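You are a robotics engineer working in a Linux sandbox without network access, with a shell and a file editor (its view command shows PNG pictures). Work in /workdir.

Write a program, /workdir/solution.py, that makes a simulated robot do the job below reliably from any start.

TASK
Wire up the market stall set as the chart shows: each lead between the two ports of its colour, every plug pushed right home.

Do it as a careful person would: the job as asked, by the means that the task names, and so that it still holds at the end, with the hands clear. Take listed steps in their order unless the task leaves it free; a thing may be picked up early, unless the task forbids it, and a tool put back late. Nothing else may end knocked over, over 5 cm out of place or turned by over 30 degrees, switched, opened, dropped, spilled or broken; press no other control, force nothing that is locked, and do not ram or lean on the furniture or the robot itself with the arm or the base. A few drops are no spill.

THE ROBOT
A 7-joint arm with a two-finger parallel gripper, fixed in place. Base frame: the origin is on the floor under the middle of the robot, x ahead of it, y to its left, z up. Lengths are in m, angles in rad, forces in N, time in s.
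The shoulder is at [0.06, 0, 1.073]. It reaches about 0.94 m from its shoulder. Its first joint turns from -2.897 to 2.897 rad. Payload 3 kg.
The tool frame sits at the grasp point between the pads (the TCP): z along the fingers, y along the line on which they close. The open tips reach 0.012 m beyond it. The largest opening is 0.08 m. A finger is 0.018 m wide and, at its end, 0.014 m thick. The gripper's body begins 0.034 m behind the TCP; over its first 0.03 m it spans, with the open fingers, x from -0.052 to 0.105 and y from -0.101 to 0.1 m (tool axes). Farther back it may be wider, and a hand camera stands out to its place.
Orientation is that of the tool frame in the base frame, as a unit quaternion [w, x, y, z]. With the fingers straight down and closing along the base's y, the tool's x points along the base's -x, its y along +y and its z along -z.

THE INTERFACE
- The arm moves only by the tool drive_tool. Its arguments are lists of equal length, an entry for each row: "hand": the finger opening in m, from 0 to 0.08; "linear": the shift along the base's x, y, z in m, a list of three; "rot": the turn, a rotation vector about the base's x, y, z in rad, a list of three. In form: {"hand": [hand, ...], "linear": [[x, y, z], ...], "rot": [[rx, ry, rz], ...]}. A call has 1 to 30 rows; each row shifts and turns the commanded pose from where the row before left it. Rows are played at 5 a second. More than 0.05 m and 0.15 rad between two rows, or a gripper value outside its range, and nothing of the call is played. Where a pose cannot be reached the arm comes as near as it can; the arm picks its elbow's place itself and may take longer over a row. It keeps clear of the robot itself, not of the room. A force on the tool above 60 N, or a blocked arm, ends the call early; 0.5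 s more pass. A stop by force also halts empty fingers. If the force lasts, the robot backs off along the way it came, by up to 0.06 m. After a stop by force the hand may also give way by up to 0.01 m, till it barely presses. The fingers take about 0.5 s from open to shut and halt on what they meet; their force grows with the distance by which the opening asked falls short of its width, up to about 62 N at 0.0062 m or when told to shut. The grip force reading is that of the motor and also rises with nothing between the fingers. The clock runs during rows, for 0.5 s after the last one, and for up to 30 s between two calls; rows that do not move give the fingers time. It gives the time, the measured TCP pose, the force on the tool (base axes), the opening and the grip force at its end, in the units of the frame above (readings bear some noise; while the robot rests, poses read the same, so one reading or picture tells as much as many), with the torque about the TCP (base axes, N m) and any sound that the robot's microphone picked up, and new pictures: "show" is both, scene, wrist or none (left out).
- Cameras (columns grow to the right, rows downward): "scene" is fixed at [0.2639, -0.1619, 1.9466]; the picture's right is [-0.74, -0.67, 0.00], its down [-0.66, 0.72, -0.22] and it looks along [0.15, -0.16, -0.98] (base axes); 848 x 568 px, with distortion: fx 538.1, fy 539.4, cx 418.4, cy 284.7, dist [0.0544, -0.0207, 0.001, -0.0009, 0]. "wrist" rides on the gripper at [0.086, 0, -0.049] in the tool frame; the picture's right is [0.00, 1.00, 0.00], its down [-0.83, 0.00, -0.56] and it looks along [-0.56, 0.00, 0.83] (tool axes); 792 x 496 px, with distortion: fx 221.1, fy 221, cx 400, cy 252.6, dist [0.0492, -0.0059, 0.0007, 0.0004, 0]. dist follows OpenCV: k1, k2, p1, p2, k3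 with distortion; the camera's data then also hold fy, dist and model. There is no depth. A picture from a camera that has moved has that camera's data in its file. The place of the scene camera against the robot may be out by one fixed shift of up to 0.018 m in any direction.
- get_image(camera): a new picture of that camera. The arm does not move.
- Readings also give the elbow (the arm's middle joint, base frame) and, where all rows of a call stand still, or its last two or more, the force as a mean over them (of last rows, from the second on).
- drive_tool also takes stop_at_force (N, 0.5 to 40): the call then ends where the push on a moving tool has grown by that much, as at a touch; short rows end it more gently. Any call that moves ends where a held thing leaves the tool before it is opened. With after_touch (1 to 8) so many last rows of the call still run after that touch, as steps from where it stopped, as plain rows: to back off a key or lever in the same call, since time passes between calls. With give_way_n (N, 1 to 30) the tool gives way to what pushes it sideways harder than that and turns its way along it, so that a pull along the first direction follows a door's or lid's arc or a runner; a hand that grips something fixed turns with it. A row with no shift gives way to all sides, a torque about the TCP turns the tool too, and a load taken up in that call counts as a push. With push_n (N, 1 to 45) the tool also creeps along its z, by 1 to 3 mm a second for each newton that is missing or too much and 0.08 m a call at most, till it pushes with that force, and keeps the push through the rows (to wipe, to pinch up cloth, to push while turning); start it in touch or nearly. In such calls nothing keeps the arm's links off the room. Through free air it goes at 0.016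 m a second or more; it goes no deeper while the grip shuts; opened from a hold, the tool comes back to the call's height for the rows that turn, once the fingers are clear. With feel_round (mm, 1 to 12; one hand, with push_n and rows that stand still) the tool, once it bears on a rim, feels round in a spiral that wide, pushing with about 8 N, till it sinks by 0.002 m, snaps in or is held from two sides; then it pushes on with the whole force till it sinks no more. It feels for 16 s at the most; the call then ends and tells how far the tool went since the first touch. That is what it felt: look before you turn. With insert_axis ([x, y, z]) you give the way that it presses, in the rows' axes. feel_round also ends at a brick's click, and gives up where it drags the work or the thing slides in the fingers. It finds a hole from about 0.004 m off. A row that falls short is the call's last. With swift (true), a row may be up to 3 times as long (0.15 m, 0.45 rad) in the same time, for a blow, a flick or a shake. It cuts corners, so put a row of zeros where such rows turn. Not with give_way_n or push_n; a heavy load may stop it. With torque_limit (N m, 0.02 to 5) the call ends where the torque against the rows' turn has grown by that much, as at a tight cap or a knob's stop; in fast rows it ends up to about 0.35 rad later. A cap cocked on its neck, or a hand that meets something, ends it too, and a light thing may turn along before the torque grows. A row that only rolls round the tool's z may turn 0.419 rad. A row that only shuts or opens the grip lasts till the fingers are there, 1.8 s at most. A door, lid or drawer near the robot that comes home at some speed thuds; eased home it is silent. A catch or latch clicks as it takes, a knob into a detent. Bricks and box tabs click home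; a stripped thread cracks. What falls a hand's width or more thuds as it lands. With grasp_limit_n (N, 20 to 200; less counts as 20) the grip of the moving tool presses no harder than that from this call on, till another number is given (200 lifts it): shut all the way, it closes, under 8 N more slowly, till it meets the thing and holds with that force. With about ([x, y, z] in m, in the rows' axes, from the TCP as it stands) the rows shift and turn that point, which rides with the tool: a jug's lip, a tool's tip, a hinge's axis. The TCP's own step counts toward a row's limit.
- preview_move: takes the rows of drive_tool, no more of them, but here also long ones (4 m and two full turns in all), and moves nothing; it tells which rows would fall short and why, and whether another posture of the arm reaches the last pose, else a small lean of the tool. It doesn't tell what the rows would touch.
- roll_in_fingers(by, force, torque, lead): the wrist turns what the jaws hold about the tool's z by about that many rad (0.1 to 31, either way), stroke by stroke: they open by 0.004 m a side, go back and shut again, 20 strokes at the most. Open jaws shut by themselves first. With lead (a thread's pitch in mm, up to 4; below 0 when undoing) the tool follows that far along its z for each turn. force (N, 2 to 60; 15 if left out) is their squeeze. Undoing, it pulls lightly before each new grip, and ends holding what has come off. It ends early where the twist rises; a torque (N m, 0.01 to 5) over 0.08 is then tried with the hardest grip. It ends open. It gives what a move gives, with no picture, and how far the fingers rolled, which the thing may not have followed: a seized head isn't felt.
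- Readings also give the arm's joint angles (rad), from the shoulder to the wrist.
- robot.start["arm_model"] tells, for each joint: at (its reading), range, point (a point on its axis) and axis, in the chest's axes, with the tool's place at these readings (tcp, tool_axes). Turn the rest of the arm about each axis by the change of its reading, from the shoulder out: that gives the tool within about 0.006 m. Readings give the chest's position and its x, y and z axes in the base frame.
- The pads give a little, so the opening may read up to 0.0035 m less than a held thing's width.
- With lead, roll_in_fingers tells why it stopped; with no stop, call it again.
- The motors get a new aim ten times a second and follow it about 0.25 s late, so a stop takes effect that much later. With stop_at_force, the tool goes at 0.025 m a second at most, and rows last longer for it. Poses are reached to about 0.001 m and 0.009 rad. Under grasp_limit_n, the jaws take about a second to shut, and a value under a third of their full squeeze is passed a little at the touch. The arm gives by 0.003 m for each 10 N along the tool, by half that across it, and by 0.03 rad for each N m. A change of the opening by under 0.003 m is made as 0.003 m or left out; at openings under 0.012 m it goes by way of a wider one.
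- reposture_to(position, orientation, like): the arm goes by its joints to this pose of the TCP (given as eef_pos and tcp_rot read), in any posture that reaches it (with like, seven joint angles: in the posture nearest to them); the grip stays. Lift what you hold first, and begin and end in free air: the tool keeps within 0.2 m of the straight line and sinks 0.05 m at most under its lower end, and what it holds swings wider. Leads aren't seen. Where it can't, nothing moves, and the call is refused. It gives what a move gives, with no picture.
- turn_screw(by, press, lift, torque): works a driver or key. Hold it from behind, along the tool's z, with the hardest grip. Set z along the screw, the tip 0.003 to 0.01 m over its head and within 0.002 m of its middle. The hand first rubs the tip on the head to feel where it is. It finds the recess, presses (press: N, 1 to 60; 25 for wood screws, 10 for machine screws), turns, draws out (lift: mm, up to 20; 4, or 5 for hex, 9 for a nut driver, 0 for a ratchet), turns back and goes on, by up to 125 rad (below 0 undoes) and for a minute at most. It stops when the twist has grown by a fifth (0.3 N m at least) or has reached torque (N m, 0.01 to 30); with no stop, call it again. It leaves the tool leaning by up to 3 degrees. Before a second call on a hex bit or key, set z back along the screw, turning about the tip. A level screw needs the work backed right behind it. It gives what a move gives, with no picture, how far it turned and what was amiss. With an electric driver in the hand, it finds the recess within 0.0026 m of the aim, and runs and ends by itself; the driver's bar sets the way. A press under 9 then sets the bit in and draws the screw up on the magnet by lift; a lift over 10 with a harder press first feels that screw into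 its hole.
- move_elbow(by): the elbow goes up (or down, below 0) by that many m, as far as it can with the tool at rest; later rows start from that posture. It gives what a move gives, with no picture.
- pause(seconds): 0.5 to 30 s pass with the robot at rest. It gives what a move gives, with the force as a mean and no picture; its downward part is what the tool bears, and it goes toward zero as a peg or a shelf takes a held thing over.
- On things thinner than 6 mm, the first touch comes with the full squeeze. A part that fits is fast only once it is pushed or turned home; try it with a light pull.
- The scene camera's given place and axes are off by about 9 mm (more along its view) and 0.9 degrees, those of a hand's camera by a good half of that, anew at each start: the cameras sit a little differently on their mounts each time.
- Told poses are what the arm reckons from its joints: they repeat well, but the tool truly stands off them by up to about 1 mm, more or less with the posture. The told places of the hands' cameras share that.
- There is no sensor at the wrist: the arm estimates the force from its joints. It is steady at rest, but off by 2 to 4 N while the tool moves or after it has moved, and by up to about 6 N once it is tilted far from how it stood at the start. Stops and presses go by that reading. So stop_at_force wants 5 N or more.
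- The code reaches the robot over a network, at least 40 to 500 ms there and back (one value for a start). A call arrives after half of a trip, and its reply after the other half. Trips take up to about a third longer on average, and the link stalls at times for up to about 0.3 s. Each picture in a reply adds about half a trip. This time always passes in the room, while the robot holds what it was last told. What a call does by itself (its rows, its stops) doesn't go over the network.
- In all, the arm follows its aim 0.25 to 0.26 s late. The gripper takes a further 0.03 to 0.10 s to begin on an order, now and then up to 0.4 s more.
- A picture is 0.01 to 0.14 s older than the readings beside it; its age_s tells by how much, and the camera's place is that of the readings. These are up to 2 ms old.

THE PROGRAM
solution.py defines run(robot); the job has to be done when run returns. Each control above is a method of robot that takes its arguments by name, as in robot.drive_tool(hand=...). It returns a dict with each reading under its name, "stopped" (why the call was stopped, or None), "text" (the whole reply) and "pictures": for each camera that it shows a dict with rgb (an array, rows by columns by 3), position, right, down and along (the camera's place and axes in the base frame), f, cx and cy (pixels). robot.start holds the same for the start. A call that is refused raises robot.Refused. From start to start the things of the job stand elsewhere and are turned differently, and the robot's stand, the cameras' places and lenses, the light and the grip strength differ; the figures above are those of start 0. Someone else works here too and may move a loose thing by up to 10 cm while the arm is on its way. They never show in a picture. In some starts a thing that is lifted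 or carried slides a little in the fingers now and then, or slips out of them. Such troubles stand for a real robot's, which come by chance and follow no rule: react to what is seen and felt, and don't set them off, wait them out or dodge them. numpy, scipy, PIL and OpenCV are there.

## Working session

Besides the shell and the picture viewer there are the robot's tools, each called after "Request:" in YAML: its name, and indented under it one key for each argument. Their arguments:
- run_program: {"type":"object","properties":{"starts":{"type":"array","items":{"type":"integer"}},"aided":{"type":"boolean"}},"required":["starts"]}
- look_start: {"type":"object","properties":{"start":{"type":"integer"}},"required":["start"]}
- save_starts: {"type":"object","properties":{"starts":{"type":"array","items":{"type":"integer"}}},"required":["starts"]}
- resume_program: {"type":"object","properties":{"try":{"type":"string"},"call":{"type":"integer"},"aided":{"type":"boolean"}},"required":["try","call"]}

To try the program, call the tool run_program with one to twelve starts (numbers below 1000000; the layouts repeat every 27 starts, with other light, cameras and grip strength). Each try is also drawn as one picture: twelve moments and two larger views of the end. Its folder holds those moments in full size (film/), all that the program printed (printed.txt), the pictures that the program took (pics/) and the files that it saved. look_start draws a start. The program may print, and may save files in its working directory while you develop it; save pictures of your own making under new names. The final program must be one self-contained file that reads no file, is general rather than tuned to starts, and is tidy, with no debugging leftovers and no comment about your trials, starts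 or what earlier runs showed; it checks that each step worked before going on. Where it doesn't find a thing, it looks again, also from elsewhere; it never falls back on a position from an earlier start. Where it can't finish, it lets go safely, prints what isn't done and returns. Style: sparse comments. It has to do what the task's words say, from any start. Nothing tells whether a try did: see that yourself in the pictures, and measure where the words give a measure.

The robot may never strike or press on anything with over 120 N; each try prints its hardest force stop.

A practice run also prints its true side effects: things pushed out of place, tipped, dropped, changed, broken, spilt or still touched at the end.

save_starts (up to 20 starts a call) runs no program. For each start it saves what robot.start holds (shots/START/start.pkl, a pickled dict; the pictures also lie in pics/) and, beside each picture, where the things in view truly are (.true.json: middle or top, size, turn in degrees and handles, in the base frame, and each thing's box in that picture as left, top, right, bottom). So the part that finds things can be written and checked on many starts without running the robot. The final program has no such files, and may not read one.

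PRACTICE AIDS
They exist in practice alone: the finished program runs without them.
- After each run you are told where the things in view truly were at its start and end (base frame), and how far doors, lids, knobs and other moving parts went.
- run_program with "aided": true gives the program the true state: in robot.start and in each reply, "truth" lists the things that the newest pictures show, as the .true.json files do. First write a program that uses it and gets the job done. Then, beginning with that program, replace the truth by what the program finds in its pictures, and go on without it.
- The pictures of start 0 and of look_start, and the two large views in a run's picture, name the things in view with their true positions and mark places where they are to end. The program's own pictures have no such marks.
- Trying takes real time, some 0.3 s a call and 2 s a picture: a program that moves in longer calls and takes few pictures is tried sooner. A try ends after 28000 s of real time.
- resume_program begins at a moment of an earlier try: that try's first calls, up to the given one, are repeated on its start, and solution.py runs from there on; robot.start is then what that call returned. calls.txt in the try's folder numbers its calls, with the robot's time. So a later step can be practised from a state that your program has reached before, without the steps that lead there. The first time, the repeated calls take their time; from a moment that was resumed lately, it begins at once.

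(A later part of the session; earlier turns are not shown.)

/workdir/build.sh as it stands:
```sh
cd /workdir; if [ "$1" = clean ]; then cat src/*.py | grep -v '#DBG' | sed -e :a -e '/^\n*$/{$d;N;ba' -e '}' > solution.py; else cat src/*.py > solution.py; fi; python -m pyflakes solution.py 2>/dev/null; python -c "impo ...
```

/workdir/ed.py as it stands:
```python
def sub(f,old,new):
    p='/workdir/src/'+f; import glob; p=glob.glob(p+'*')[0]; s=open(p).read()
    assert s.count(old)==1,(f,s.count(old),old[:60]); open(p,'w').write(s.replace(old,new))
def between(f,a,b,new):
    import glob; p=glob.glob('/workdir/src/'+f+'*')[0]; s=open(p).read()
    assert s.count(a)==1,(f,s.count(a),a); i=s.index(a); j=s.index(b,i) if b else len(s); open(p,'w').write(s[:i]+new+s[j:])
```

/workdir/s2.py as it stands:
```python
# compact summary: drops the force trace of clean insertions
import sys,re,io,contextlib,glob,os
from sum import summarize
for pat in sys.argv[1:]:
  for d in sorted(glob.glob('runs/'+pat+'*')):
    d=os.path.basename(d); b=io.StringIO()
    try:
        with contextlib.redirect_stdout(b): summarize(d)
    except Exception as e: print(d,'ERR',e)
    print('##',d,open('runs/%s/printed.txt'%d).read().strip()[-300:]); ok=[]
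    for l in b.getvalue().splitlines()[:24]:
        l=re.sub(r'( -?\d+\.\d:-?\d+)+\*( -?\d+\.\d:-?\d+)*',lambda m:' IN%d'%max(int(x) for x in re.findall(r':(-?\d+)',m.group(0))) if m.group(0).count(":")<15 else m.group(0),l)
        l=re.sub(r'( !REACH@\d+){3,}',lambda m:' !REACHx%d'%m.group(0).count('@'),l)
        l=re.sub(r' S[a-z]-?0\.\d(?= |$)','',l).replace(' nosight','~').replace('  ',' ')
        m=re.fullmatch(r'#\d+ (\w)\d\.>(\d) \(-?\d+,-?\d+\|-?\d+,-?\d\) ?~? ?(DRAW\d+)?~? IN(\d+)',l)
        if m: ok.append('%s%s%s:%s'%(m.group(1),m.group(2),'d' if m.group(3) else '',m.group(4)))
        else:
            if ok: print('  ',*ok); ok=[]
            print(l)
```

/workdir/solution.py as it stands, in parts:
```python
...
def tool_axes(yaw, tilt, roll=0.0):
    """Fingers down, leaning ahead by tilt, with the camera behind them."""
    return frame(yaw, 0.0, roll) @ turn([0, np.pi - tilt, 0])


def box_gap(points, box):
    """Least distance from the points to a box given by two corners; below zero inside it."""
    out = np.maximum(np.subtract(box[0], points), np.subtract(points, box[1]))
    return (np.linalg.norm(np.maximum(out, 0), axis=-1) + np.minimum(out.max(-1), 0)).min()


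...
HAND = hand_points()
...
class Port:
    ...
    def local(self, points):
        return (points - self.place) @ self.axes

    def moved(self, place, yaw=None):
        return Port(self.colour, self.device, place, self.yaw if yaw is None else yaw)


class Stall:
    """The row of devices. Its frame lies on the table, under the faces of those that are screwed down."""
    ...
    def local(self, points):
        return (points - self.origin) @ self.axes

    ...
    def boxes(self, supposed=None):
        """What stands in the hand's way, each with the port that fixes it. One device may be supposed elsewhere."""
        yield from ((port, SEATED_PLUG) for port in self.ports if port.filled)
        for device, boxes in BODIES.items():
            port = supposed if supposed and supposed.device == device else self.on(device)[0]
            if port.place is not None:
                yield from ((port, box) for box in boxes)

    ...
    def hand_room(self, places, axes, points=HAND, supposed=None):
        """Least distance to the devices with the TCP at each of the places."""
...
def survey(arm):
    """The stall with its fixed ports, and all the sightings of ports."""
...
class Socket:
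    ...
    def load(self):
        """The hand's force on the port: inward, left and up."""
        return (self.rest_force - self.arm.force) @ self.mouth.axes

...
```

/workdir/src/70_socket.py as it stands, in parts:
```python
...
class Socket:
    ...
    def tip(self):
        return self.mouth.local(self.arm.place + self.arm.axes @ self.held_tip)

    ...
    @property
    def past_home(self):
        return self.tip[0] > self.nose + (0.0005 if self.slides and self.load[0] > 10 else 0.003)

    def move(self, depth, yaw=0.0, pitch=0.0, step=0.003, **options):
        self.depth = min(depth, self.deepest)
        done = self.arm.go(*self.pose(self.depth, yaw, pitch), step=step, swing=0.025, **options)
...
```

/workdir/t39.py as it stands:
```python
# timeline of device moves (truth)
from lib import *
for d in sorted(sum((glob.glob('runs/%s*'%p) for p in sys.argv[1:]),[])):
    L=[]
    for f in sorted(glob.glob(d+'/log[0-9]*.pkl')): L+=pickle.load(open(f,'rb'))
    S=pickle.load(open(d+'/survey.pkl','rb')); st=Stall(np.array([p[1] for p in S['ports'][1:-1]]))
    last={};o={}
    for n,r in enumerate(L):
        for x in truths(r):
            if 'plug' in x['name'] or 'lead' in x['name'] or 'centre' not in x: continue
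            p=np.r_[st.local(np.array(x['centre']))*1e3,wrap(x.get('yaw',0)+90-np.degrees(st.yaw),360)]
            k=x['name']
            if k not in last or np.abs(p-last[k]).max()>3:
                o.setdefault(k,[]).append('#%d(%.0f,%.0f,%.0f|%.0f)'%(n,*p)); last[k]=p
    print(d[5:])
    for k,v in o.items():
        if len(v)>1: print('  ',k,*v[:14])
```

```bash
cd /workdir && sed -n 1,30p runs/054_start1020/dbg.txt | cut -c1-200; tail -22 runs/054_start1020/dbg.txt | cut -c1-200; cat src/50_survey.py
```

```text
== yellow 0
   #1 t=164.6 [0.6387 0.1012 0.8748] err [ 0.1  0.  -0.1] F [ 1.23  1.23 -0.04] w 0.0605 0.0 P  
   #2 t=171.1 [ 0.6233 -0.0174  0.8747] err [ 0.4  0.4 -0.2] F [1.25 0.46 0.99] w 0.0605 0.2 P  
  seat yellow 5.5 m1.00 1.00 [-5.5  0.9 -0.6]
   #3 t=177.2 [0.6541 0.0301 0.8043] err [ 0.2 -0.2  0. ] F [ 2.07 -0.71  1.94] w 0.0223 0.0 P  
   #4 t=179.5 [0.6738 0.0282 0.7786] err [ 0.4 -0.2 -0.7] F [0.8 3.  1.7] w 0.0223 0.1   
   #5 t=181.1 [0.6738 0.0282 0.7788] err [ 0.4 -0.2 -0.5] F [0.79 2.83 1.74] w 0.0087 0.1   
   #6 t=182.6 [0.6486 0.0301 0.7791] err [ 0.1 -0.7 -0.2] F [1.4 0.6 1. ] w 0.0087 0.1   
   #7 t=184.2 [0.6487 0.0303 0.779 ] err [ 0.2 -0.5 -0.3] F [1.53 0.87 0.87] w 0.0177 0.0   
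   #8 t=185.5 [0.6376 0.0316 0.8259] err [ 0.1 -0.3 -0.1] F [1.4 1.3 0.8] w 0.0177 0.0   
   #9 t=190.3 [0.6616 0.0904 0.8751] err [-0.4  0.1  0.2] F [ 1.22 -0.13  0.93] w 0.0601 0.0 P  
   #10 t=196.8 [ 0.6411 -0.0272  0.8751] err [0.5 0.1 0.2] F [2.46 0.8  1.87] w 0.0601 0.0 P  
  seat yellow 5.6 m0.99 1.00 [-5.5  0.8 -0.7]
   #11 t=202.5 [0.6539 0.0296 0.8045] err [ 0.1 -0.3  0.3] F [1.19 1.43 2.13] w 0.0223 0.0 P  
   #12 t=204.8 [0.6733 0.0279 0.7784] err [-0.  -0.1 -0.7] F [0.5 1.7 1.8] w 0.0223 0.0   
   #13 t=206.3 [0.6733 0.0279 0.7789] err [-0.  -0.1 -0.2] F [1.19 1.79 1.93] w 0.0084 0.0   
   #14 t=207.9 [0.6484 0.0303 0.7791] err [-0.  -0.1 -0. ] F [ 1.  -1.3  1.4] w 0.0084 0.1   
   #15 t=209.8 [0.6485 0.0305 0.7791] err [0.1 0.1 0. ] F [ 0.93 -1.2   1.41] w 0.0174 0.1   
   #16 t=211.3 [0.6374 0.0309 0.8255] err [-0.  -0.6 -0.3] F [2.7 0.1 1.6] w 0.0174 0.1   
   #17 t=216.0 [0.6621 0.0906 0.8749] err [ 0.1  0.3 -0. ] F [1.9  0.97 0.77] w 0.0601 0.0 P  
   #18 t=222.5 [ 0.6406 -0.0273  0.875 ] err [-0.  -0.   0.1] F [2.29 0.3  1.71] w 0.0601 0.0 P  
  seat yellow 5.7 m0.99 1.00 [-6.   0.6 -0. ]
   #19 t=228.2 [0.653  0.0299 0.8049] err [-0.3  0.3  0. ] F [0.79 1.06 1.65] w 0.022 0.0 P  
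   #20 t=230.4 [0.6732 0.0277 0.7798] err [ 0.4  0.  -0. ] F [2.4 0.1 3.1] w 0.022 0.0   
   #21 t=232.0 [0.6731 0.0276 0.7798] err [ 0.3 -0.1  0. ] F [2.51 0.01 3.04] w 0.0081 0.1   
   #22 t=233.6 [0.6478 0.0303 0.78  ] err [-0.1  0.2  0.2] F [1.  0.5 3.5] w 0.0081 0.1   
   #23 t=235.1 [0.648  0.0303 0.7801] err [0.1 0.2 0.3] F [0.91 0.6  3.56] w 0.017 0.1   
   #24 t=236.5 [0.637  0.0308 0.8265] err [ 0.1 -0.4  0. ] F [2.6 0.  1. ] w 0.017 0.0   
   #25 t=241.3 [0.6619 0.0901 0.8745] err [-0.1 -0.2 -0.4] F [ 0.33  0.38 -0.26] w 0.0598 0.1 P  
   #26 t=247.7 [ 0.6407 -0.0272  0.8748] err [ 0.1  0.1 -0.1] F [2.39 2.55 1.18] w 0.0598 0.1 P  
      d=11.8 [12.8  1.1  0.2] -3.4 0.1 1.1 
   #67 t=374.2 [0.7075 0.0835 0.7843] err [ 0.7  1.8 -0.4] F [ 5.3  5.7 -0.3] w 0.0161 33.6   
      d=11.8 [12.3  0.8  0.1] -4.1 -4.7 1.4 
   #68 t=375.2 [0.7075 0.0836 0.7843] err [ 0.6  0.4 -0.4] F [4.8 3.  0.5] w 0.0161 33.9   
      d=11.8 [12.3  0.7  0.1] -3.8 -2.0 0.6 
   #69 t=376.2 [0.7075 0.0837 0.7843] err [0.  0.1 0. ] F [2.3 2.4 0.9] w 0.0161 33.7   
   #70 t=377.7 [0.7075 0.0837 0.7843] err [-0.   0.1  0. ] F [2.21 2.31 1.11] w 0.0251 0.2   
   #71 t=380.3 [0.6968 0.0847 0.8316] err [-0.3  0.1  0.2] F [ 0.4  0.8 -0.3] w 0.0251 0.1   
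   #72 t=385.2 [0.6677 0.1499 0.8753] err [-0.  -0.1  0.4] F [0.79 1.52 2.24] w 0.0601 0.0 P  
   #73 t=391.7 [0.6562 0.0303 0.8746] err [ 0.  -0.3 -0.3] F [1.75 1.92 1.58] w 0.0601 0.0 P  
  seat green 5.1 m1.00 1.00 [-5.1 -0.1 -0.1]
   #74 t=397.4 [0.6691 0.0865 0.8063] err [ 0.  -0.4  0.4] F [2.78 1.03 2.48] w 0.022 0.1 P  
   #75 t=399.7 [0.6877 0.0855 0.7799] err [ 0.1  0.4 -0.4] F [1.9 0.4 1.6] w 0.022 0.0   
   #76 t=401.3 [0.6877 0.0854 0.7799] err [ 0.1  0.3 -0.4] F [1.99 0.34 1.67] w 0.0081 0.1   
   #77 t=402.9 [0.663  0.0875 0.7806] err [ 0.2 -0.   0.3] F [ 0.8  2.5 -0.6] w 0.0081 0.0   
  TAP
   #79 t=405.6 [0.6631 0.0877 0.7803] err [0.3 0.2 0. ] F [1.37 1.26 1.33] w 0.017 0.1   
   #80 t=406.9 [0.6525 0.0885 0.8273] err [ 0.1 -0.  -0. ] F [1.3 1.3 3.1] w 0.017 0.1   
   #81 t=411.7 [0.6662 0.1514 0.8747] err [ 0.   0.1 -0.2] F [-0.27 -1.08  0.47] w 0.0598 0.0 P  
   #82 t=418.3 [0.6645 0.03   0.875 ] err [ 0.1 -0.   0.1] F [ 1.66  1.42 -0.46] w 0.0598 0.0 P  
  seat green 1.3 m1.00 1.00 [-1.3 -0.3 -0.6]
END ----g?g--- 418.3 83
# ---------------------------------------------------------------- stall

# boxes in the frame of a device's first port: ahead, left, up
BODIES = {
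    "drawer": [((0.0, -0.07, -0.04), (0.28, 0.15, 0.055))],
    "printer": [((0.0, -0.096, -0.04), (0.18, 0.036, 0.17))],
    "till": [((0.0, -0.181, -0.04), (0.18, 0.061, 0.22))],
    "reader": [((0.0, -0.046, -0.04), (0.15, 0.046, 0.08))],
    "modem": [((0.0, -0.09, -0.04), (0.05, 0.03, 0.073)), ((0.034, -0.079, 0.07), (0.042, 0.019, 0.126)),
              ((0.01, -0.112, -0.04), (0.04, 0.05, -0.035))],
    "battery": [((0.0, -0.123, -0.04), (0.2, 0.037, 0.09))],
}
SEATED_PLUG = ((-0.045, -0.009, -0.008), (0.0, 0.009, 0.008))
HANDLE = np.array([0.13, -0.043, 0.118])


class Port:
    def __init__(self, colour, device, place=None, yaw=0.0):
        self.colour, self.device, self.place, self.yaw = colour, device, place, yaw
        self.vacate()

    def vacate(self):
        self.filled = self.snapped = self.pressed = self.home = False
        self.roll = 0.0

    @property
    def allowed_gap(self):
        """The more surely a plug was felt to be home, the less weight has a small gap in the pictures."""
        return SEAT_GAP * (3 if self.snapped and self.pressed else 1)

    @property
    def axes(self):
        return frame(self.yaw)

    def at(self, ahead, left=0.0, up=0.0):
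        return self.place + self.axes @ [ahead, left, up]

    def local(self, points):
        return (points - self.place) @ self.axes

    def moved(self, place, yaw=None):
        return Port(self.colour, self.device, place, self.yaw if yaw is None else yaw)


class Stall:
    """The row of devices. Its frame lies on the table, under the faces of those that are screwed down."""

    def __init__(self, inner_places):
        self.ports = [Port(colour, device) for device, colours in CHART.items() for colour in colours]
        for port, place in zip(self.ports[1:], inner_places):
            port.place = place
        middle, self.yaw = row_frame(np.array([port.place for port in self.on(*SCREWED_DOWN)]))
        till_yaw = row_frame(np.array([port.place for port in self.on("till")]))[1]
        for port in self.ports:
            port.yaw = till_yaw if port.device == "till" else self.yaw
        self.origin, self.axes = middle - PORT_HEIGHT * UP, frame(self.yaw)
        self.level, self.slippery = self.origin[2], set()

    def on(self, *devices):
        return [port for port in self.ports if port.device in devices]

    def free(self, colour):
        return [port for port in self.ports if port.colour == colour and not port.filled]

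    def at(self, ahead, left, up):
        return self.origin + self.axes @ [ahead, left, up]

    def local(self, points):
        return (points - self.origin) @ self.axes

    def is_plausible(self):
        steps = [np.linalg.norm(a.place - b.place) for a, b in zip(self.ports, self.ports[1:]) if a.device == b.device]
        return (np.allclose(steps, PORT_PITCH, atol=0.005)
                and all(abs(self.local(port.place)[0]) < 0.004 for port in self.on(*SCREWED_DOWN)))

    def put(self, port, place, yaw):
        """Notes a port's new pose; the other ports of its device go along."""
        before, after = port.moved(port.place), port.moved(place, yaw)
        for mate in self.on(port.device):
            mate.place, mate.yaw = place if mate is port else after.at(*before.local(mate.place)), yaw

    def boxes(self, supposed=None):
        """What stands in the hand's way, each with the port that fixes it. One device may be supposed elsewhere."""
        yield from ((port, SEATED_PLUG) for port in self.ports if port.filled)
        for device, boxes in BODIES.items():
            port = supposed if supposed and supposed.device == device else self.on(device)[0]
            if port.place is not None:
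                yield from ((port, box) for box in boxes)

    def clearance(self, points, supposed=None):
        return min(box_gap(port.local(points), box) for port, box in self.boxes(supposed))

    def hand_room(self, places, axes, points=HAND, supposed=None):
        """Least distance to the devices with the TCP at each of the places."""
        places, gaps = np.array(places)[:, None], [0.05]
        for port, box in self.boxes(supposed):
            if box_gap(port.local(places - 0.08 * axes[:, 2]), box) < 0.18:
                corners = port.place + lattice(*zip(*box)) @ port.axes.T
                gaps += [box_gap(port.local(places + points @ axes.T), box), box_gap((corners - places) @ axes, HAND_BODY)]
        return min(gaps)


def find_row(arm):
    """The table's rough level, and the middle and heading of the row of leads."""
    first = arm.picture()
    height = arm.place[2]
    out = bearing(arm.place - arm.shoulder)
    for azimuth in (None, 0.0, 0.7, -0.7):
        if azimuth is not None:
            out = azimuth
            first = arm.look(np.r_[(arm.shoulder + 0.38 * heading(out))[:2], height], tool_axes(out, 0.0))
        aside = heading(out - np.copysign(np.pi / 2, out))
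        second = arm.look(arm.aim + 0.12 * aside, tool_axes(0.5 * out, -0.1), hand=0.08)
        level, points = locate_leads(first, second)
        if len(points) >= 80:
            return (level, *row_frame(points))
    raise Stuck("the leads were not found")


def match_chart(groups, poses, yaw):
    """The stall, if the sightings hold the ports between the drawer and the battery in the chart's order."""
    local = poses[:, :3] @ frame(yaw)
    order = [i for i in np.argsort(-local[:, 1]) if abs(local[i, 2] - np.median(local[:, 2])) < 0.005]
    best, least = None, 60
    for chosen in map(list, itertools.combinations(order, 2 * len(KINDS) - 2)):
        stall = Stall(poses[chosen, :3])
        cost = sum(unlikeness(groups[i], port.colour) for i, port in zip(chosen, stall.ports[1:]))
        if cost < least and stall.is_plausible():
            best, least = stall, cost
    dbg("chart", least, len(order), len(groups))  #DBG
    return best


def survey(arm):
    """The stall with its fixed ports, and all the sightings of ports."""
    level, middle, yaw = find_row(arm)
    middle[2] = level
    arm.lens.white = grey_of(arm.look(middle + frame(yaw) @ [0.08, 0, 0.22], tool_axes(yaw, 0.15)).rgb)
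    patches, views = find_patches(arm.view), []

    def look(place, towards, tilt):
        axes = tool_axes(towards, arm.easy_tilt(place, tilt))
        place = arm.within_reach(place, axes)
        if not arm.go(place, axes, look=True):
            arm.go(np.r_[arm.aim[:2], level + SAFE_HEIGHT] - 0.05 * heading(yaw))
            arm.unwind(np.r_[place[:2], level + SAFE_HEIGHT] - 0.05 * heading(yaw))
            arm.go(place, axes, look=True)
        views.append(arm.picture())
        patches.extend(find_patches(views[-1]))

    def sighted():
        return np.array([group[0]["pose"] for group in group_patches(patches, level)]).reshape(-1, 4)

    for sides, height in (((0.27, -0.25), 0.17), ((0.4, 0.13, -0.13, -0.36), 0.2)):
        for side in sides:
            poses = sighted()
            if len(poses) >= 3:
                yaw += np.median(wrap(poses[:, 3] - yaw))
                middle += heading(yaw) * (np.median((poses[:, :3] - middle) @ heading(yaw)) - 0.25)
            look(middle + frame(yaw) @ [0.08, side, height], yaw, 0.4)
        poses = sighted()
        if len(poses) < 4:
            continue
        # Close views with the hand turned various ways tell the camera's error from the ports' places.
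        yaw += np.median(wrap(poses[:, 3] - yaw))
        local = poses[:, :3] @ frame(yaw)
        local = local[np.abs(local[:, 0] - np.median(local[:, 0])) < 0.12]
        stations = np.linspace(local[:, 1].min() + 0.02, local[:, 1].max() - 0.02, 10)
        swings = [(0.45, 0.25, 0.09), (-0.45, 0.65, 0.055), (0.45, 0.65, 0.055), (-0.45, 0.25, 0.09)]
        for i, side in enumerate(stations):
            swing, tilt, rise = (0.0, 0.5, 0.05) if i in (0, len(stations) - 1) else swings[i % 4]
            front = local[np.abs(local[:, 1] - side) < 0.2, 0].min(initial=np.median(local[:, 0]))
            target = frame(yaw) @ [front, side, np.median(local[:, 2]) + rise]
            look(target - (0.1 if swing else 0.08) * heading(yaw + swing), yaw + swing, tilt)
        arm.lens.white = np.median([grey_of(view.rgb[:len(view.rgb) // 2]) for view in views], 0)
        groups = [group for group in group_patches(patches, level) if len(group) > 1]
        stall = match_chart(groups, adjust(groups, arm.lens), yaw) if calibrate(arm, views, groups) else None
        dbg("cal", arm.lens.error, [len(g) for g in groups], [(round(float(g[0]["hue"])), round(float(g[0]["hole"]))) for g in groups])  #DBG
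        if stall:
            return stall, patches
    raise Stuck("the ports were not found")


def find_handle(view, stall, near):
    """The battery's port as told by the orange bar of its handle, or None."""
    ahead, left = np.mgrid[-0.16:0.16:0.001, -0.16:0.16:0.001]
    points = np.r_[near[:2], stall.level + PORT_HEIGHT + HANDLE[2]] + np.stack([ahead, left, 0 * left], -1) @ stall.axes.T
    mask = sample(view.leads["orange"] + view.leads["red"], view.project(points))
    guesses = []
    for yaw in np.radians(np.arange(-60, 61, 2)):
        bar = np.zeros((131, 131), np.float32)
        fill_hull(bar, (CORNERS * [20, 112, 0] @ frame(yaw).T)[:, 1::-1] + 65, 1)
        _, score, _, cell = cv2.minMaxLoc(cv2.filter2D(mask, -1, (2 * bar - cv2.dilate(bar, disc(7))) / bar.sum()))
        guesses.append((score, stall.yaw + yaw, cell))
    score, yaw, cell = max(guesses)
    dbg("handle", score, np.degrees(yaw - stall.yaw), stall.local(points[cell[::-1]]))  #DBG
    return stall.ports[-1].moved(points[cell[::-1]] - frame(yaw) @ HANDLE, yaw) if score > 0.45 else None
```

```bash
cd /workdir && cat > t53.py <<'E'
import pickle,numpy as np
from solution import *
S=pickle.load(open('runs/054_start1020/survey.pkl','rb'))
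P=S['ports']
stall=Stall(np.array([p[1] for p in P[1:-1]]))
for i in (0,-1): stall.ports[i].place,stall.ports[i].yaw=P[i][1],P[i][2]
for p in stall.ports: print(p.device,p.colour,np.round(stall.local(p.place)*1e3),np.degrees(p.yaw-stall.yaw))
port=stall.ports[5]
axes=tool_axes(port.yaw,0.55)
aim=np.array([0.6486,0.0301,0.7791])
print(port.local(aim))
for way in (0,0.03,0.05,0.066):
    pl=aim+0.85*way*port.axes[:,0]
    print(way,stall.hand_room([pl],axes,supposed=port.moved(None)))
    for p,box in stall.boxes(port.moved(None)):
        print('  ',p.device,round(box_gap(p.local(pl+HAND@axes.T),box),4),end='')
    print()
E
python t53.py
```

```text
drawer orange [  3. 450.  40.] 0.22301137342372945
printer orange [  0. 315.  40.] 0.0
printer blue [ -0. 255.  40.] 0.0
till blue [ 44. 140.  41.] 4.990808256660048
till green [49. 80. 41.] 4.990808256660048
till yellow [55. 20. 41.] 4.990808256660048
reader green [  -0. -100.   40.] 0.0
modem yellow [  -0. -205.   40.] 0.0
modem red [   0. -265.   40.] 0.0
battery red [ -12. -358.   42.] -15.978999093158475
[-0.09025237  0.00053988  0.00415938]
0 0.03036011362108305
   drawer 0.2735   printer 0.1188   reader 0.0304   modem 0.0933   modem 0.1233   modem 0.1096   battery 0.2365
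0.03 0.004956792604022539
   drawer 0.2672   printer 0.1076   reader 0.005   modem 0.089   modem 0.1127   modem 0.1   battery 0.2361
0.05 -0.011978754740684541
   drawer 0.2643   printer 0.103   reader -0.012   modem 0.0889   modem 0.1076   modem 0.096   battery 0.2361
0.066 -0.023480880476682432
   drawer 0.2627   printer 0.1012   reader -0.0235   modem 0.0889   modem 0.1048   modem 0.0949   battery 0.2361
```

```bash
cd /workdir && python - <<'E'
from ed import *
sub('70','''    def past_home(self):
        return''','''    def past_home(self):
        """Whether more of a push would only shove the device along."""
        if self.mouth.device in self.arm.stall.slippery:
            return self.tip[0] > self.nose - 0.003
        return''')
E
sh build.sh; python lint.py | grep -v "unused local"
```

```text
2019 solution.py
undefined set()
unused set()
unread attrs {'off', 'score', 'grown'}
long lines 0
```

Request:
run_program:
  starts: [2033,2035,2025,1020]
  aided: true

```text
start 2033: the program ran to its end; ended at 900 s after 330 calls; force stops 0; side effects: none; picture: runs/055_start2033/film.png
truly, at the start (base frame, m): orange lead middle [0.405, 0.346, 0.738]; orange plug middle [0.514, 0.412, 0.744], turned -79.0 degrees; orange plug middle [0.532, 0.328, 0.744], turned -79.0 degrees; blue lead middle [0.507, 0.326, 0.742]; blue plug middle [0.636, 0.36, 0.741], turned -112.0 degrees; blue plug middle [0.603, 0.28, 0.741], turned -112.0 degrees; green lead middle [0.445, 0.108, 0.739]; green plug middle [0.555, 0.169, 0.741], turned -81.0 degrees; green plug middle [0.569, 0.084, 0.741], turned -81.0 degrees; yellow lead middle [0.413, -0.041, 0.739]; yellow plug middle [0.523, 0.032, 0.744], turned -71.0 degrees; yellow plug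 middle [0.534, -0.052, 0.744], turned -73.0 degrees; red lead middle [0.458, -0.167, 0.739]; red plug middle [0.585, -0.181, 0.742], turned -119.0 degrees; red plug middle [0.544, -0.258, 0.742], turned -117.0 degrees
truly, at the end (base frame, m): orange lead middle [0.618, 0.476, 0.754]; orange plug middle [0.742, 0.526, 0.776], turned -102.0 degrees; orange plug middle [0.723, 0.387, 0.776], turned -96.0 degrees; blue lead middle [0.6, 0.248, 0.76]; blue plug middle [0.715, 0.328, 0.776], turned -96.0 degrees; blue plug middle [0.703, 0.214, 0.776], turned -96.0 degrees; green lead middle [0.577, 0.076, 0.755]; green plug middle [0.697, 0.154, 0.776], turned -96.0 degrees; green plug middle [0.679, -0.025, 0.776], turned -96.0 degrees; yellow lead middle [0.573, -0.008, 0.755]; yellow plug middle [0.693, 0.094, 0.776], turned -96.0 degrees; yellow plug middle [0.67, -0.13, 0.776], turned -96.0 degrees; red lead middle [0.579, -0.244, 0.755]; red plug middle [0.662, -0.19, 0.776], turned -96.0 degrees; red plug middle [0.723, -0.293, 0.776], turned -100.0 degrees; battery pack middle [0.828, -0.353, 0.82], turned -100.0 degrees

start 2035: the program ran to its end; ended at 882 s after 299 calls; force stops 0; side effects: none; picture: runs/055_start2035/film.png
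truly, at the start (base frame, m): orange lead middle [0.515, 0.455, 0.74]; orange plug middle [0.642, 0.466, 0.745], turned -105.0 degrees; orange plug middle [0.62, 0.383, 0.745], turned -105.0 degrees; blue lead middle [0.511, 0.202, 0.74]; blue plug middle [0.613, 0.276, 0.742], turned -74.0 degrees; blue plug middle [0.637, 0.193, 0.742], turned -74.0 degrees; green lead middle [0.478, 0.062, 0.74]; green plug middle [0.588, 0.124, 0.742], turned -81.0 degrees; green plug middle [0.601, 0.039, 0.742], turned -81.0 degrees; yellow lead middle [0.467, -0.161, 0.74]; yellow plug middle [0.585, -0.135, 0.745], turned -99.0 degrees; yellow plug middle [0.572, -0.22, 0.745], turned -99.0 degrees; red lead middle [0.301, -0.07, 0.737]; red plug middle [0.426, -0.085, 0.743], turned -116.0 degrees; red plug middle [0.386, -0.162, 0.743], turned -117.0 degrees
truly, at the end (base frame, m): orange lead middle [0.589, 0.397, 0.755]; orange plug middle [0.724, 0.44, 0.777], turned -89.0 degrees; orange plug middle [0.684, 0.316, 0.777], turned -98.0 degrees; blue lead middle [0.553, 0.213, 0.757]; blue plug middle [0.673, 0.257, 0.777], turned -98.0 degrees; blue plug middle [0.662, 0.142, 0.777], turned -98.0 degrees; green lead middle [0.527, 0.008, 0.756]; green plug middle [0.652, 0.081, 0.777], turned -94.0 degrees; green plug middle [0.623, -0.095, 0.777], turned -98.0 degrees; yellow lead middle [0.524, -0.073, 0.758]; yellow plug middle [0.647, 0.023, 0.777], turned -98.0 degrees; yellow plug middle [0.61, -0.199, 0.777], turned -98.0 degrees; red lead middle [0.466, -0.278, 0.756]; red plug middle [0.6, -0.258, 0.777], turned -98.0 degrees; red plug middle [0.559, -0.344, 0.777], turned -99.0 degrees; stall till middle [0.757, 0.068, 0.866], turned -98.0 degrees

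start 2025: the program ran to its end; ended at 753 s after 262 calls; force stops 0; side effects: none; picture: runs/055_start2025/film.png
truly, at the start (base frame, m): orange lead middle [0.667, 0.024, 0.748]; orange plug middle [0.783, -0.007, 0.751], turned -123.0 degrees; orange plug middle [0.746, -0.083, 0.752], turned -130.0 degrees; blue lead middle [0.637, -0.022, 0.746]; blue plug middle [0.708, -0.128, 0.749], turned -168.0 degrees; blue plug middle [0.623, -0.145, 0.749], turned -162.0 degrees; green lead middle [0.433, -0.212, 0.746]; green plug middle [0.559, -0.202, 0.749], turned -106.0 degrees; green plug middle [0.536, -0.285, 0.749], turned -106.0 degrees; yellow lead middle [0.277, -0.36, 0.746]; yellow plug middle [0.404, -0.348, 0.751], turned -104.0 degrees; yellow plug middle [0.382, -0.432, 0.751], turned -104.0 degrees; red lead middle [0.189, -0.217, 0.744]; red plug middle [0.307, -0.262, 0.75], turned -131.0 degrees; red plug middle [0.251, -0.327, 0.75], turned -130.0 degrees; battery pack middle [0.335, -0.74, 0.827], turned -150.0 degrees
truly, at the end (base frame, m): orange lead middle [0.731, -0.01, 0.762]; orange plug middle [0.859, -0.04, 0.783], turned -127.0 degrees; orange plug middle [0.775, -0.139, 0.784], turned -139.0 degrees; blue lead middle [0.61, -0.127, 0.763]; blue plug middle [0.728, -0.177, 0.783], turned -139.0 degrees; blue plug middle [0.641, -0.253, 0.783], turned -139.0 degrees; green lead middle [0.454, -0.267, 0.763]; green plug middle [0.596, -0.293, 0.784], turned -139.0 degrees; green plug middle [0.46, -0.41, 0.783], turned -140.0 degrees; yellow lead middle [0.397, -0.329, 0.758]; yellow plug middle [0.552, -0.333, 0.783], turned -139.0 degrees; yellow plug middle [0.382, -0.481, 0.784], turned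 -139.0 degrees; red lead middle [0.231, -0.506, 0.763]; red plug middle [0.336, -0.519, 0.784], turned -138.0 degrees; red plug middle [0.3, -0.637, 0.784], turned -143.0 degrees; battery pack middle [0.337, -0.752, 0.827], turned -143.0 degrees

start 1020: the program ran to its end; ended at 688 s after 244 calls; force stops 0; side effects: none; picture: runs/055_start1020/film.png
truly, at the start (base frame, m): orange lead middle [0.534, 0.43, 0.736]; orange plug middle [0.66, 0.447, 0.741], turned -102.0 degrees; orange plug middle [0.642, 0.362, 0.741], turned -102.0 degrees; blue lead middle [0.537, 0.213, 0.736]; blue plug middle [0.615, 0.308, 0.739], turned -64.0 degrees; blue plug middle [0.662, 0.235, 0.739], turned -58.0 degrees; green lead middle [0.539, 0.189, 0.738]; green plug middle [0.667, 0.178, 0.74], turned -119.0 degrees; green plug middle [0.625, 0.103, 0.739], turned -113.0 degrees; yellow lead middle [0.455, -0.057, 0.736]; yellow plug middle [0.571, -0.004, 0.741], turned -85.0 degrees; yellow plug middle [0.578, -0.09, 0.741], turned -85.0 degrees; red lead middle [0.311, -0.109, 0.733]; red plug middle [0.433, -0.076, 0.74], turned -94.0 degrees; red plug middle [0.425, -0.161, 0.74], turned -95.0 degrees
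truly, at the end (base frame, m): orange lead middle [0.625, 0.413, 0.752]; orange plug middle [0.752, 0.456, 0.774], turned -100.0 degrees; orange plug middle [0.727, 0.323, 0.774], turned -101.0 degrees; blue lead middle [0.588, 0.229, 0.753]; blue plug middle [0.714, 0.265, 0.774], turned -101.0 degrees; blue plug middle [0.69, 0.153, 0.773], turned -101.0 degrees; green lead middle [0.554, 0.024, 0.753]; green plug middle [0.679, 0.094, 0.774], turned -100.0 degrees; green plug middle [0.649, -0.084, 0.774], turned -101.0 degrees; yellow lead middle [0.544, -0.057, 0.752]; yellow plug middle [0.67, 0.035, 0.774], turned -100.0 degrees; yellow plug middle [0.632, -0.188, 0.774], turned -101.0 degrees; red lead middle [0.493, -0.258, 0.755]; red plug middle [0.618, -0.247, 0.775], turned -100.0 degrees; red plug middle [0.591, -0.333, 0.774], turned -116.0 degrees; battery pack middle [0.676, -0.419, 0.818], turned -116.0 degrees
```

```bash
cd /workdir && python s2.py 055 | cut -c1-330; python t33.py 055; python t39.py 055; cat t33.py
```

```text
## 055_start1020 
#18 r0.>9 (-220,-217|5,2) ~~ L h(2.4 m0.8) IN18
#39 r0.>8 (-215,-121|69,2) h(-2.6 m0.5) IN25
#58 o0.>0 !REACH@59 UNW (-98,424|-1,6) ~ IN11
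   o1:27 y5:16 y7:27 g6:28
#167 g0.>4 (-42,148|40,2) Dk4/Dk4 IN17
#186 b0.>3 (-60,217|44,0) Dk4/Dk4 IN17
   b2:24
#226 i0 Sr2.0 END oobbgygyrr 688.3 235
## 055_start2025 
#24 r0.>9 (-215,-203|8,3) D13/D4 IN18
   r8:28
#65 o0.>1 (-76,331|9,4) 1.8:-0 2.4:-0 3.8:1 5.9:2 7.6:8 8.4:12 10.1:15 11.0:16 12.2:21* 12.5:28 12.6:31 12.6:37 12.8:34 12.7:35 12.7:35 12.7:34
   o0:18
#113 y0.>7 (-50,-173|45,-1) Dkkk4/Dkkk4 SHIFTb [-106. -199.]
   y7:22 y5:22
#164 g0 !REACH@164 UNW.>6 (-59,40|34,0) Dkk13/Dkk13 IN20
   g4:16 b2:24 b3:19
#245 i0 END oobbgygyrr 752.6 252
## 055_start2033 
   o0:19
#58 o0.>1 (-175,238|-69,4) D12/b4 DRAW31 SHIFTb [-135. 343.]
   o1:24
#90 r0.>8 (-92,-265|-24,-0) 1.1:2 1.7:6 2.5:7 3.8:7 4.9:10 6.0:15 7.3:18 9.7:19* 9.9:27 10.7:27 11.7:27 12.7:26 14.1:29 15.1:28 15.3:30 15.5:28 15.5:27
#118 r0.>9 (-126,-346|-17,0) 1.4:-0 2.4:1 3.5:2 5.0:6 6.7:8 7.2:7 9.2:7 10.8:8 11.3:10 13.2:7 13.0:-4 12.9:-2 12.7:-5 Sr4.6 TAP
   g4:16
#172 g0.>6 (-106,-25|-25,1) !: the held thing left the tool; th FAIL SHIFTb [-113. -75.]
   g6:26 b3:13
#223 b0.>2 (-93,278|12,2) 0.3:6 1.1:10 1.7:12 1.8:17 0.4:3 0.9:8 1.0:12 1.8:14 3.2:14 3.5:22 3.6:22 5.1:20 8.1:20* 8.2:29 11.3:24 11.8:28 12.1:28 13.3:23 13.8:24 14.2:23 14.4:22
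   y7:28
#279 y0.>5 (-177,-59|24,1 m0.8) D30/c4 DRAW41 SHIFTc [-167. -12.]
#289 y1.>5 (-135,13|49,4) h(1.3 m0.7) IN18
#310 i0 END oobbgygyrr 900.3 317
## 055_start2035 
   g6d:31 g4:14
#71 b0.>3 (-41,187|24,2) Dkk4/Dkk4 IN12
   b2:35
#117 o0.>0 (-77,458|-6,2) ~ 1.8:2 3.3:2 5.2:1 7.2:3 7.8:5 7.8:-2 7.3:-3 7.3:-3 So5.4 IN16
   o1:30 y7:28 y5:9
#221 r0.>9 (-240,-200|-19,4) 1.1:3 2.0:5 3.2:7 3.6:9 3.6:10 4.6:13 5.1:11 5.4:10 5.5:13 5.7:12 5.8:10 6.2:15 7.9:14* 8.9:15 9.4:15 9.4:19
#248 r0.>8 push battery 0.022 0.0 0.016999999999999 touch Sr-5.2(m0.03 0.97)
#257 r1.>8 (-202,-127|68,0) 1.6:2 2.5:5 3.0:8 4.2:11 4.9:14 6.2:19 8.8:20 10.2:24* 10.3:30 10.3:34 10.4:37 10.9:33 10.8:35 11.3:32 11.4:33
#283 i0 END oobbgygyrr 882.3 290
055_start1020 o0:-0.5 o1:-0.7 b2:-0.6 b3: 0.3 g4: 0.2 y5: 0.2 g6:-0.5 y7:-0.6 r8: 0.9 r9: 0.1
055_start2025 o0: 0.2 o1: 0.1 b2: 0.3 b3: 1.0 g4: 0.4 y5: 1.2 g6: 0.7 y7: 0.6 r8: 1.0 r9: 0.1
055_start2033 o0: 0.4 o1: 0.9 b2: 1.0 b3: 1.4 g4: 1.1 y5: 0.7 g6: 0.3 y7: 0.2 r8: 0.6 r9:-0.2
055_start2035 o0:-0.8 o1:-0.2 b2: 0.3 b3:-0.1 g4: 1.3 y5: 0.1 g6:-0.2 y7: 0.3 r8: 0.1 r9: 1.6
055_start1020
055_start2025
   battery pack #0(151,-411,82|-11) #17(161,-417,82|-4)
055_start2033
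   battery pack #4(159,-381,83|-22) #24(159,-407,83|-3) #132(162,-407,83|-3) #135(165,-408,83|-4)
055_start2035
   stall till #1(91,81,128|0) #87(94,80,128|0)
   battery pack #4(42,-394,83|0) #17(50,-399,83|6) #251(62,-398,83|3) #253(72,-397,83|-1)
from lib import *
# true gap of each plug after its snap, fixed devices against the survey, loose ones against the device's middle
MID={'drawer':0.14,'till':0.09,'battery':0.1}
for d in sorted(sum((glob.glob('runs/%s*'%p) for p in sys.argv[1:]),[])):
    L=[]
    for f in sorted(glob.glob(d+'/log[0-9]*.pkl')): L+=pickle.load(open(f,'rb'))
    S=pickle.load(open(d+'/survey.pkl','rb')); st=Stall(np.array([p[1] for p in S['ports'][1:-1]]))
    for i in (0,-1): st.ports[i].place,st.ports[i].yaw=S['ports'][i][1:]
    o=[]
    for k,p in enumerate(st.ports):
        g=[]
        for r in L[::-1]:
            t=true_seat(r,p)
            if not t: continue
            if p.device in MID:
                dev=[x for x in truths(r) if p.device in x['name']]
                if dev: g.append((np.array(dev[0]['centre'])-t[1]['centre'])@heading(np.radians(dev[0]['yaw']+90) if p.device!='till' else p.yaw)-MID[p.device]-(0.038-KINDS[p.colour].nose)/2)
            else: g.append(-t[0][0])
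            if g: break
        o.append('%s%d:%4.1f'%(p.colour[0],k,g[0]*1e3 if g else np.nan))
    print(d[5:].ljust(12),*o)
```

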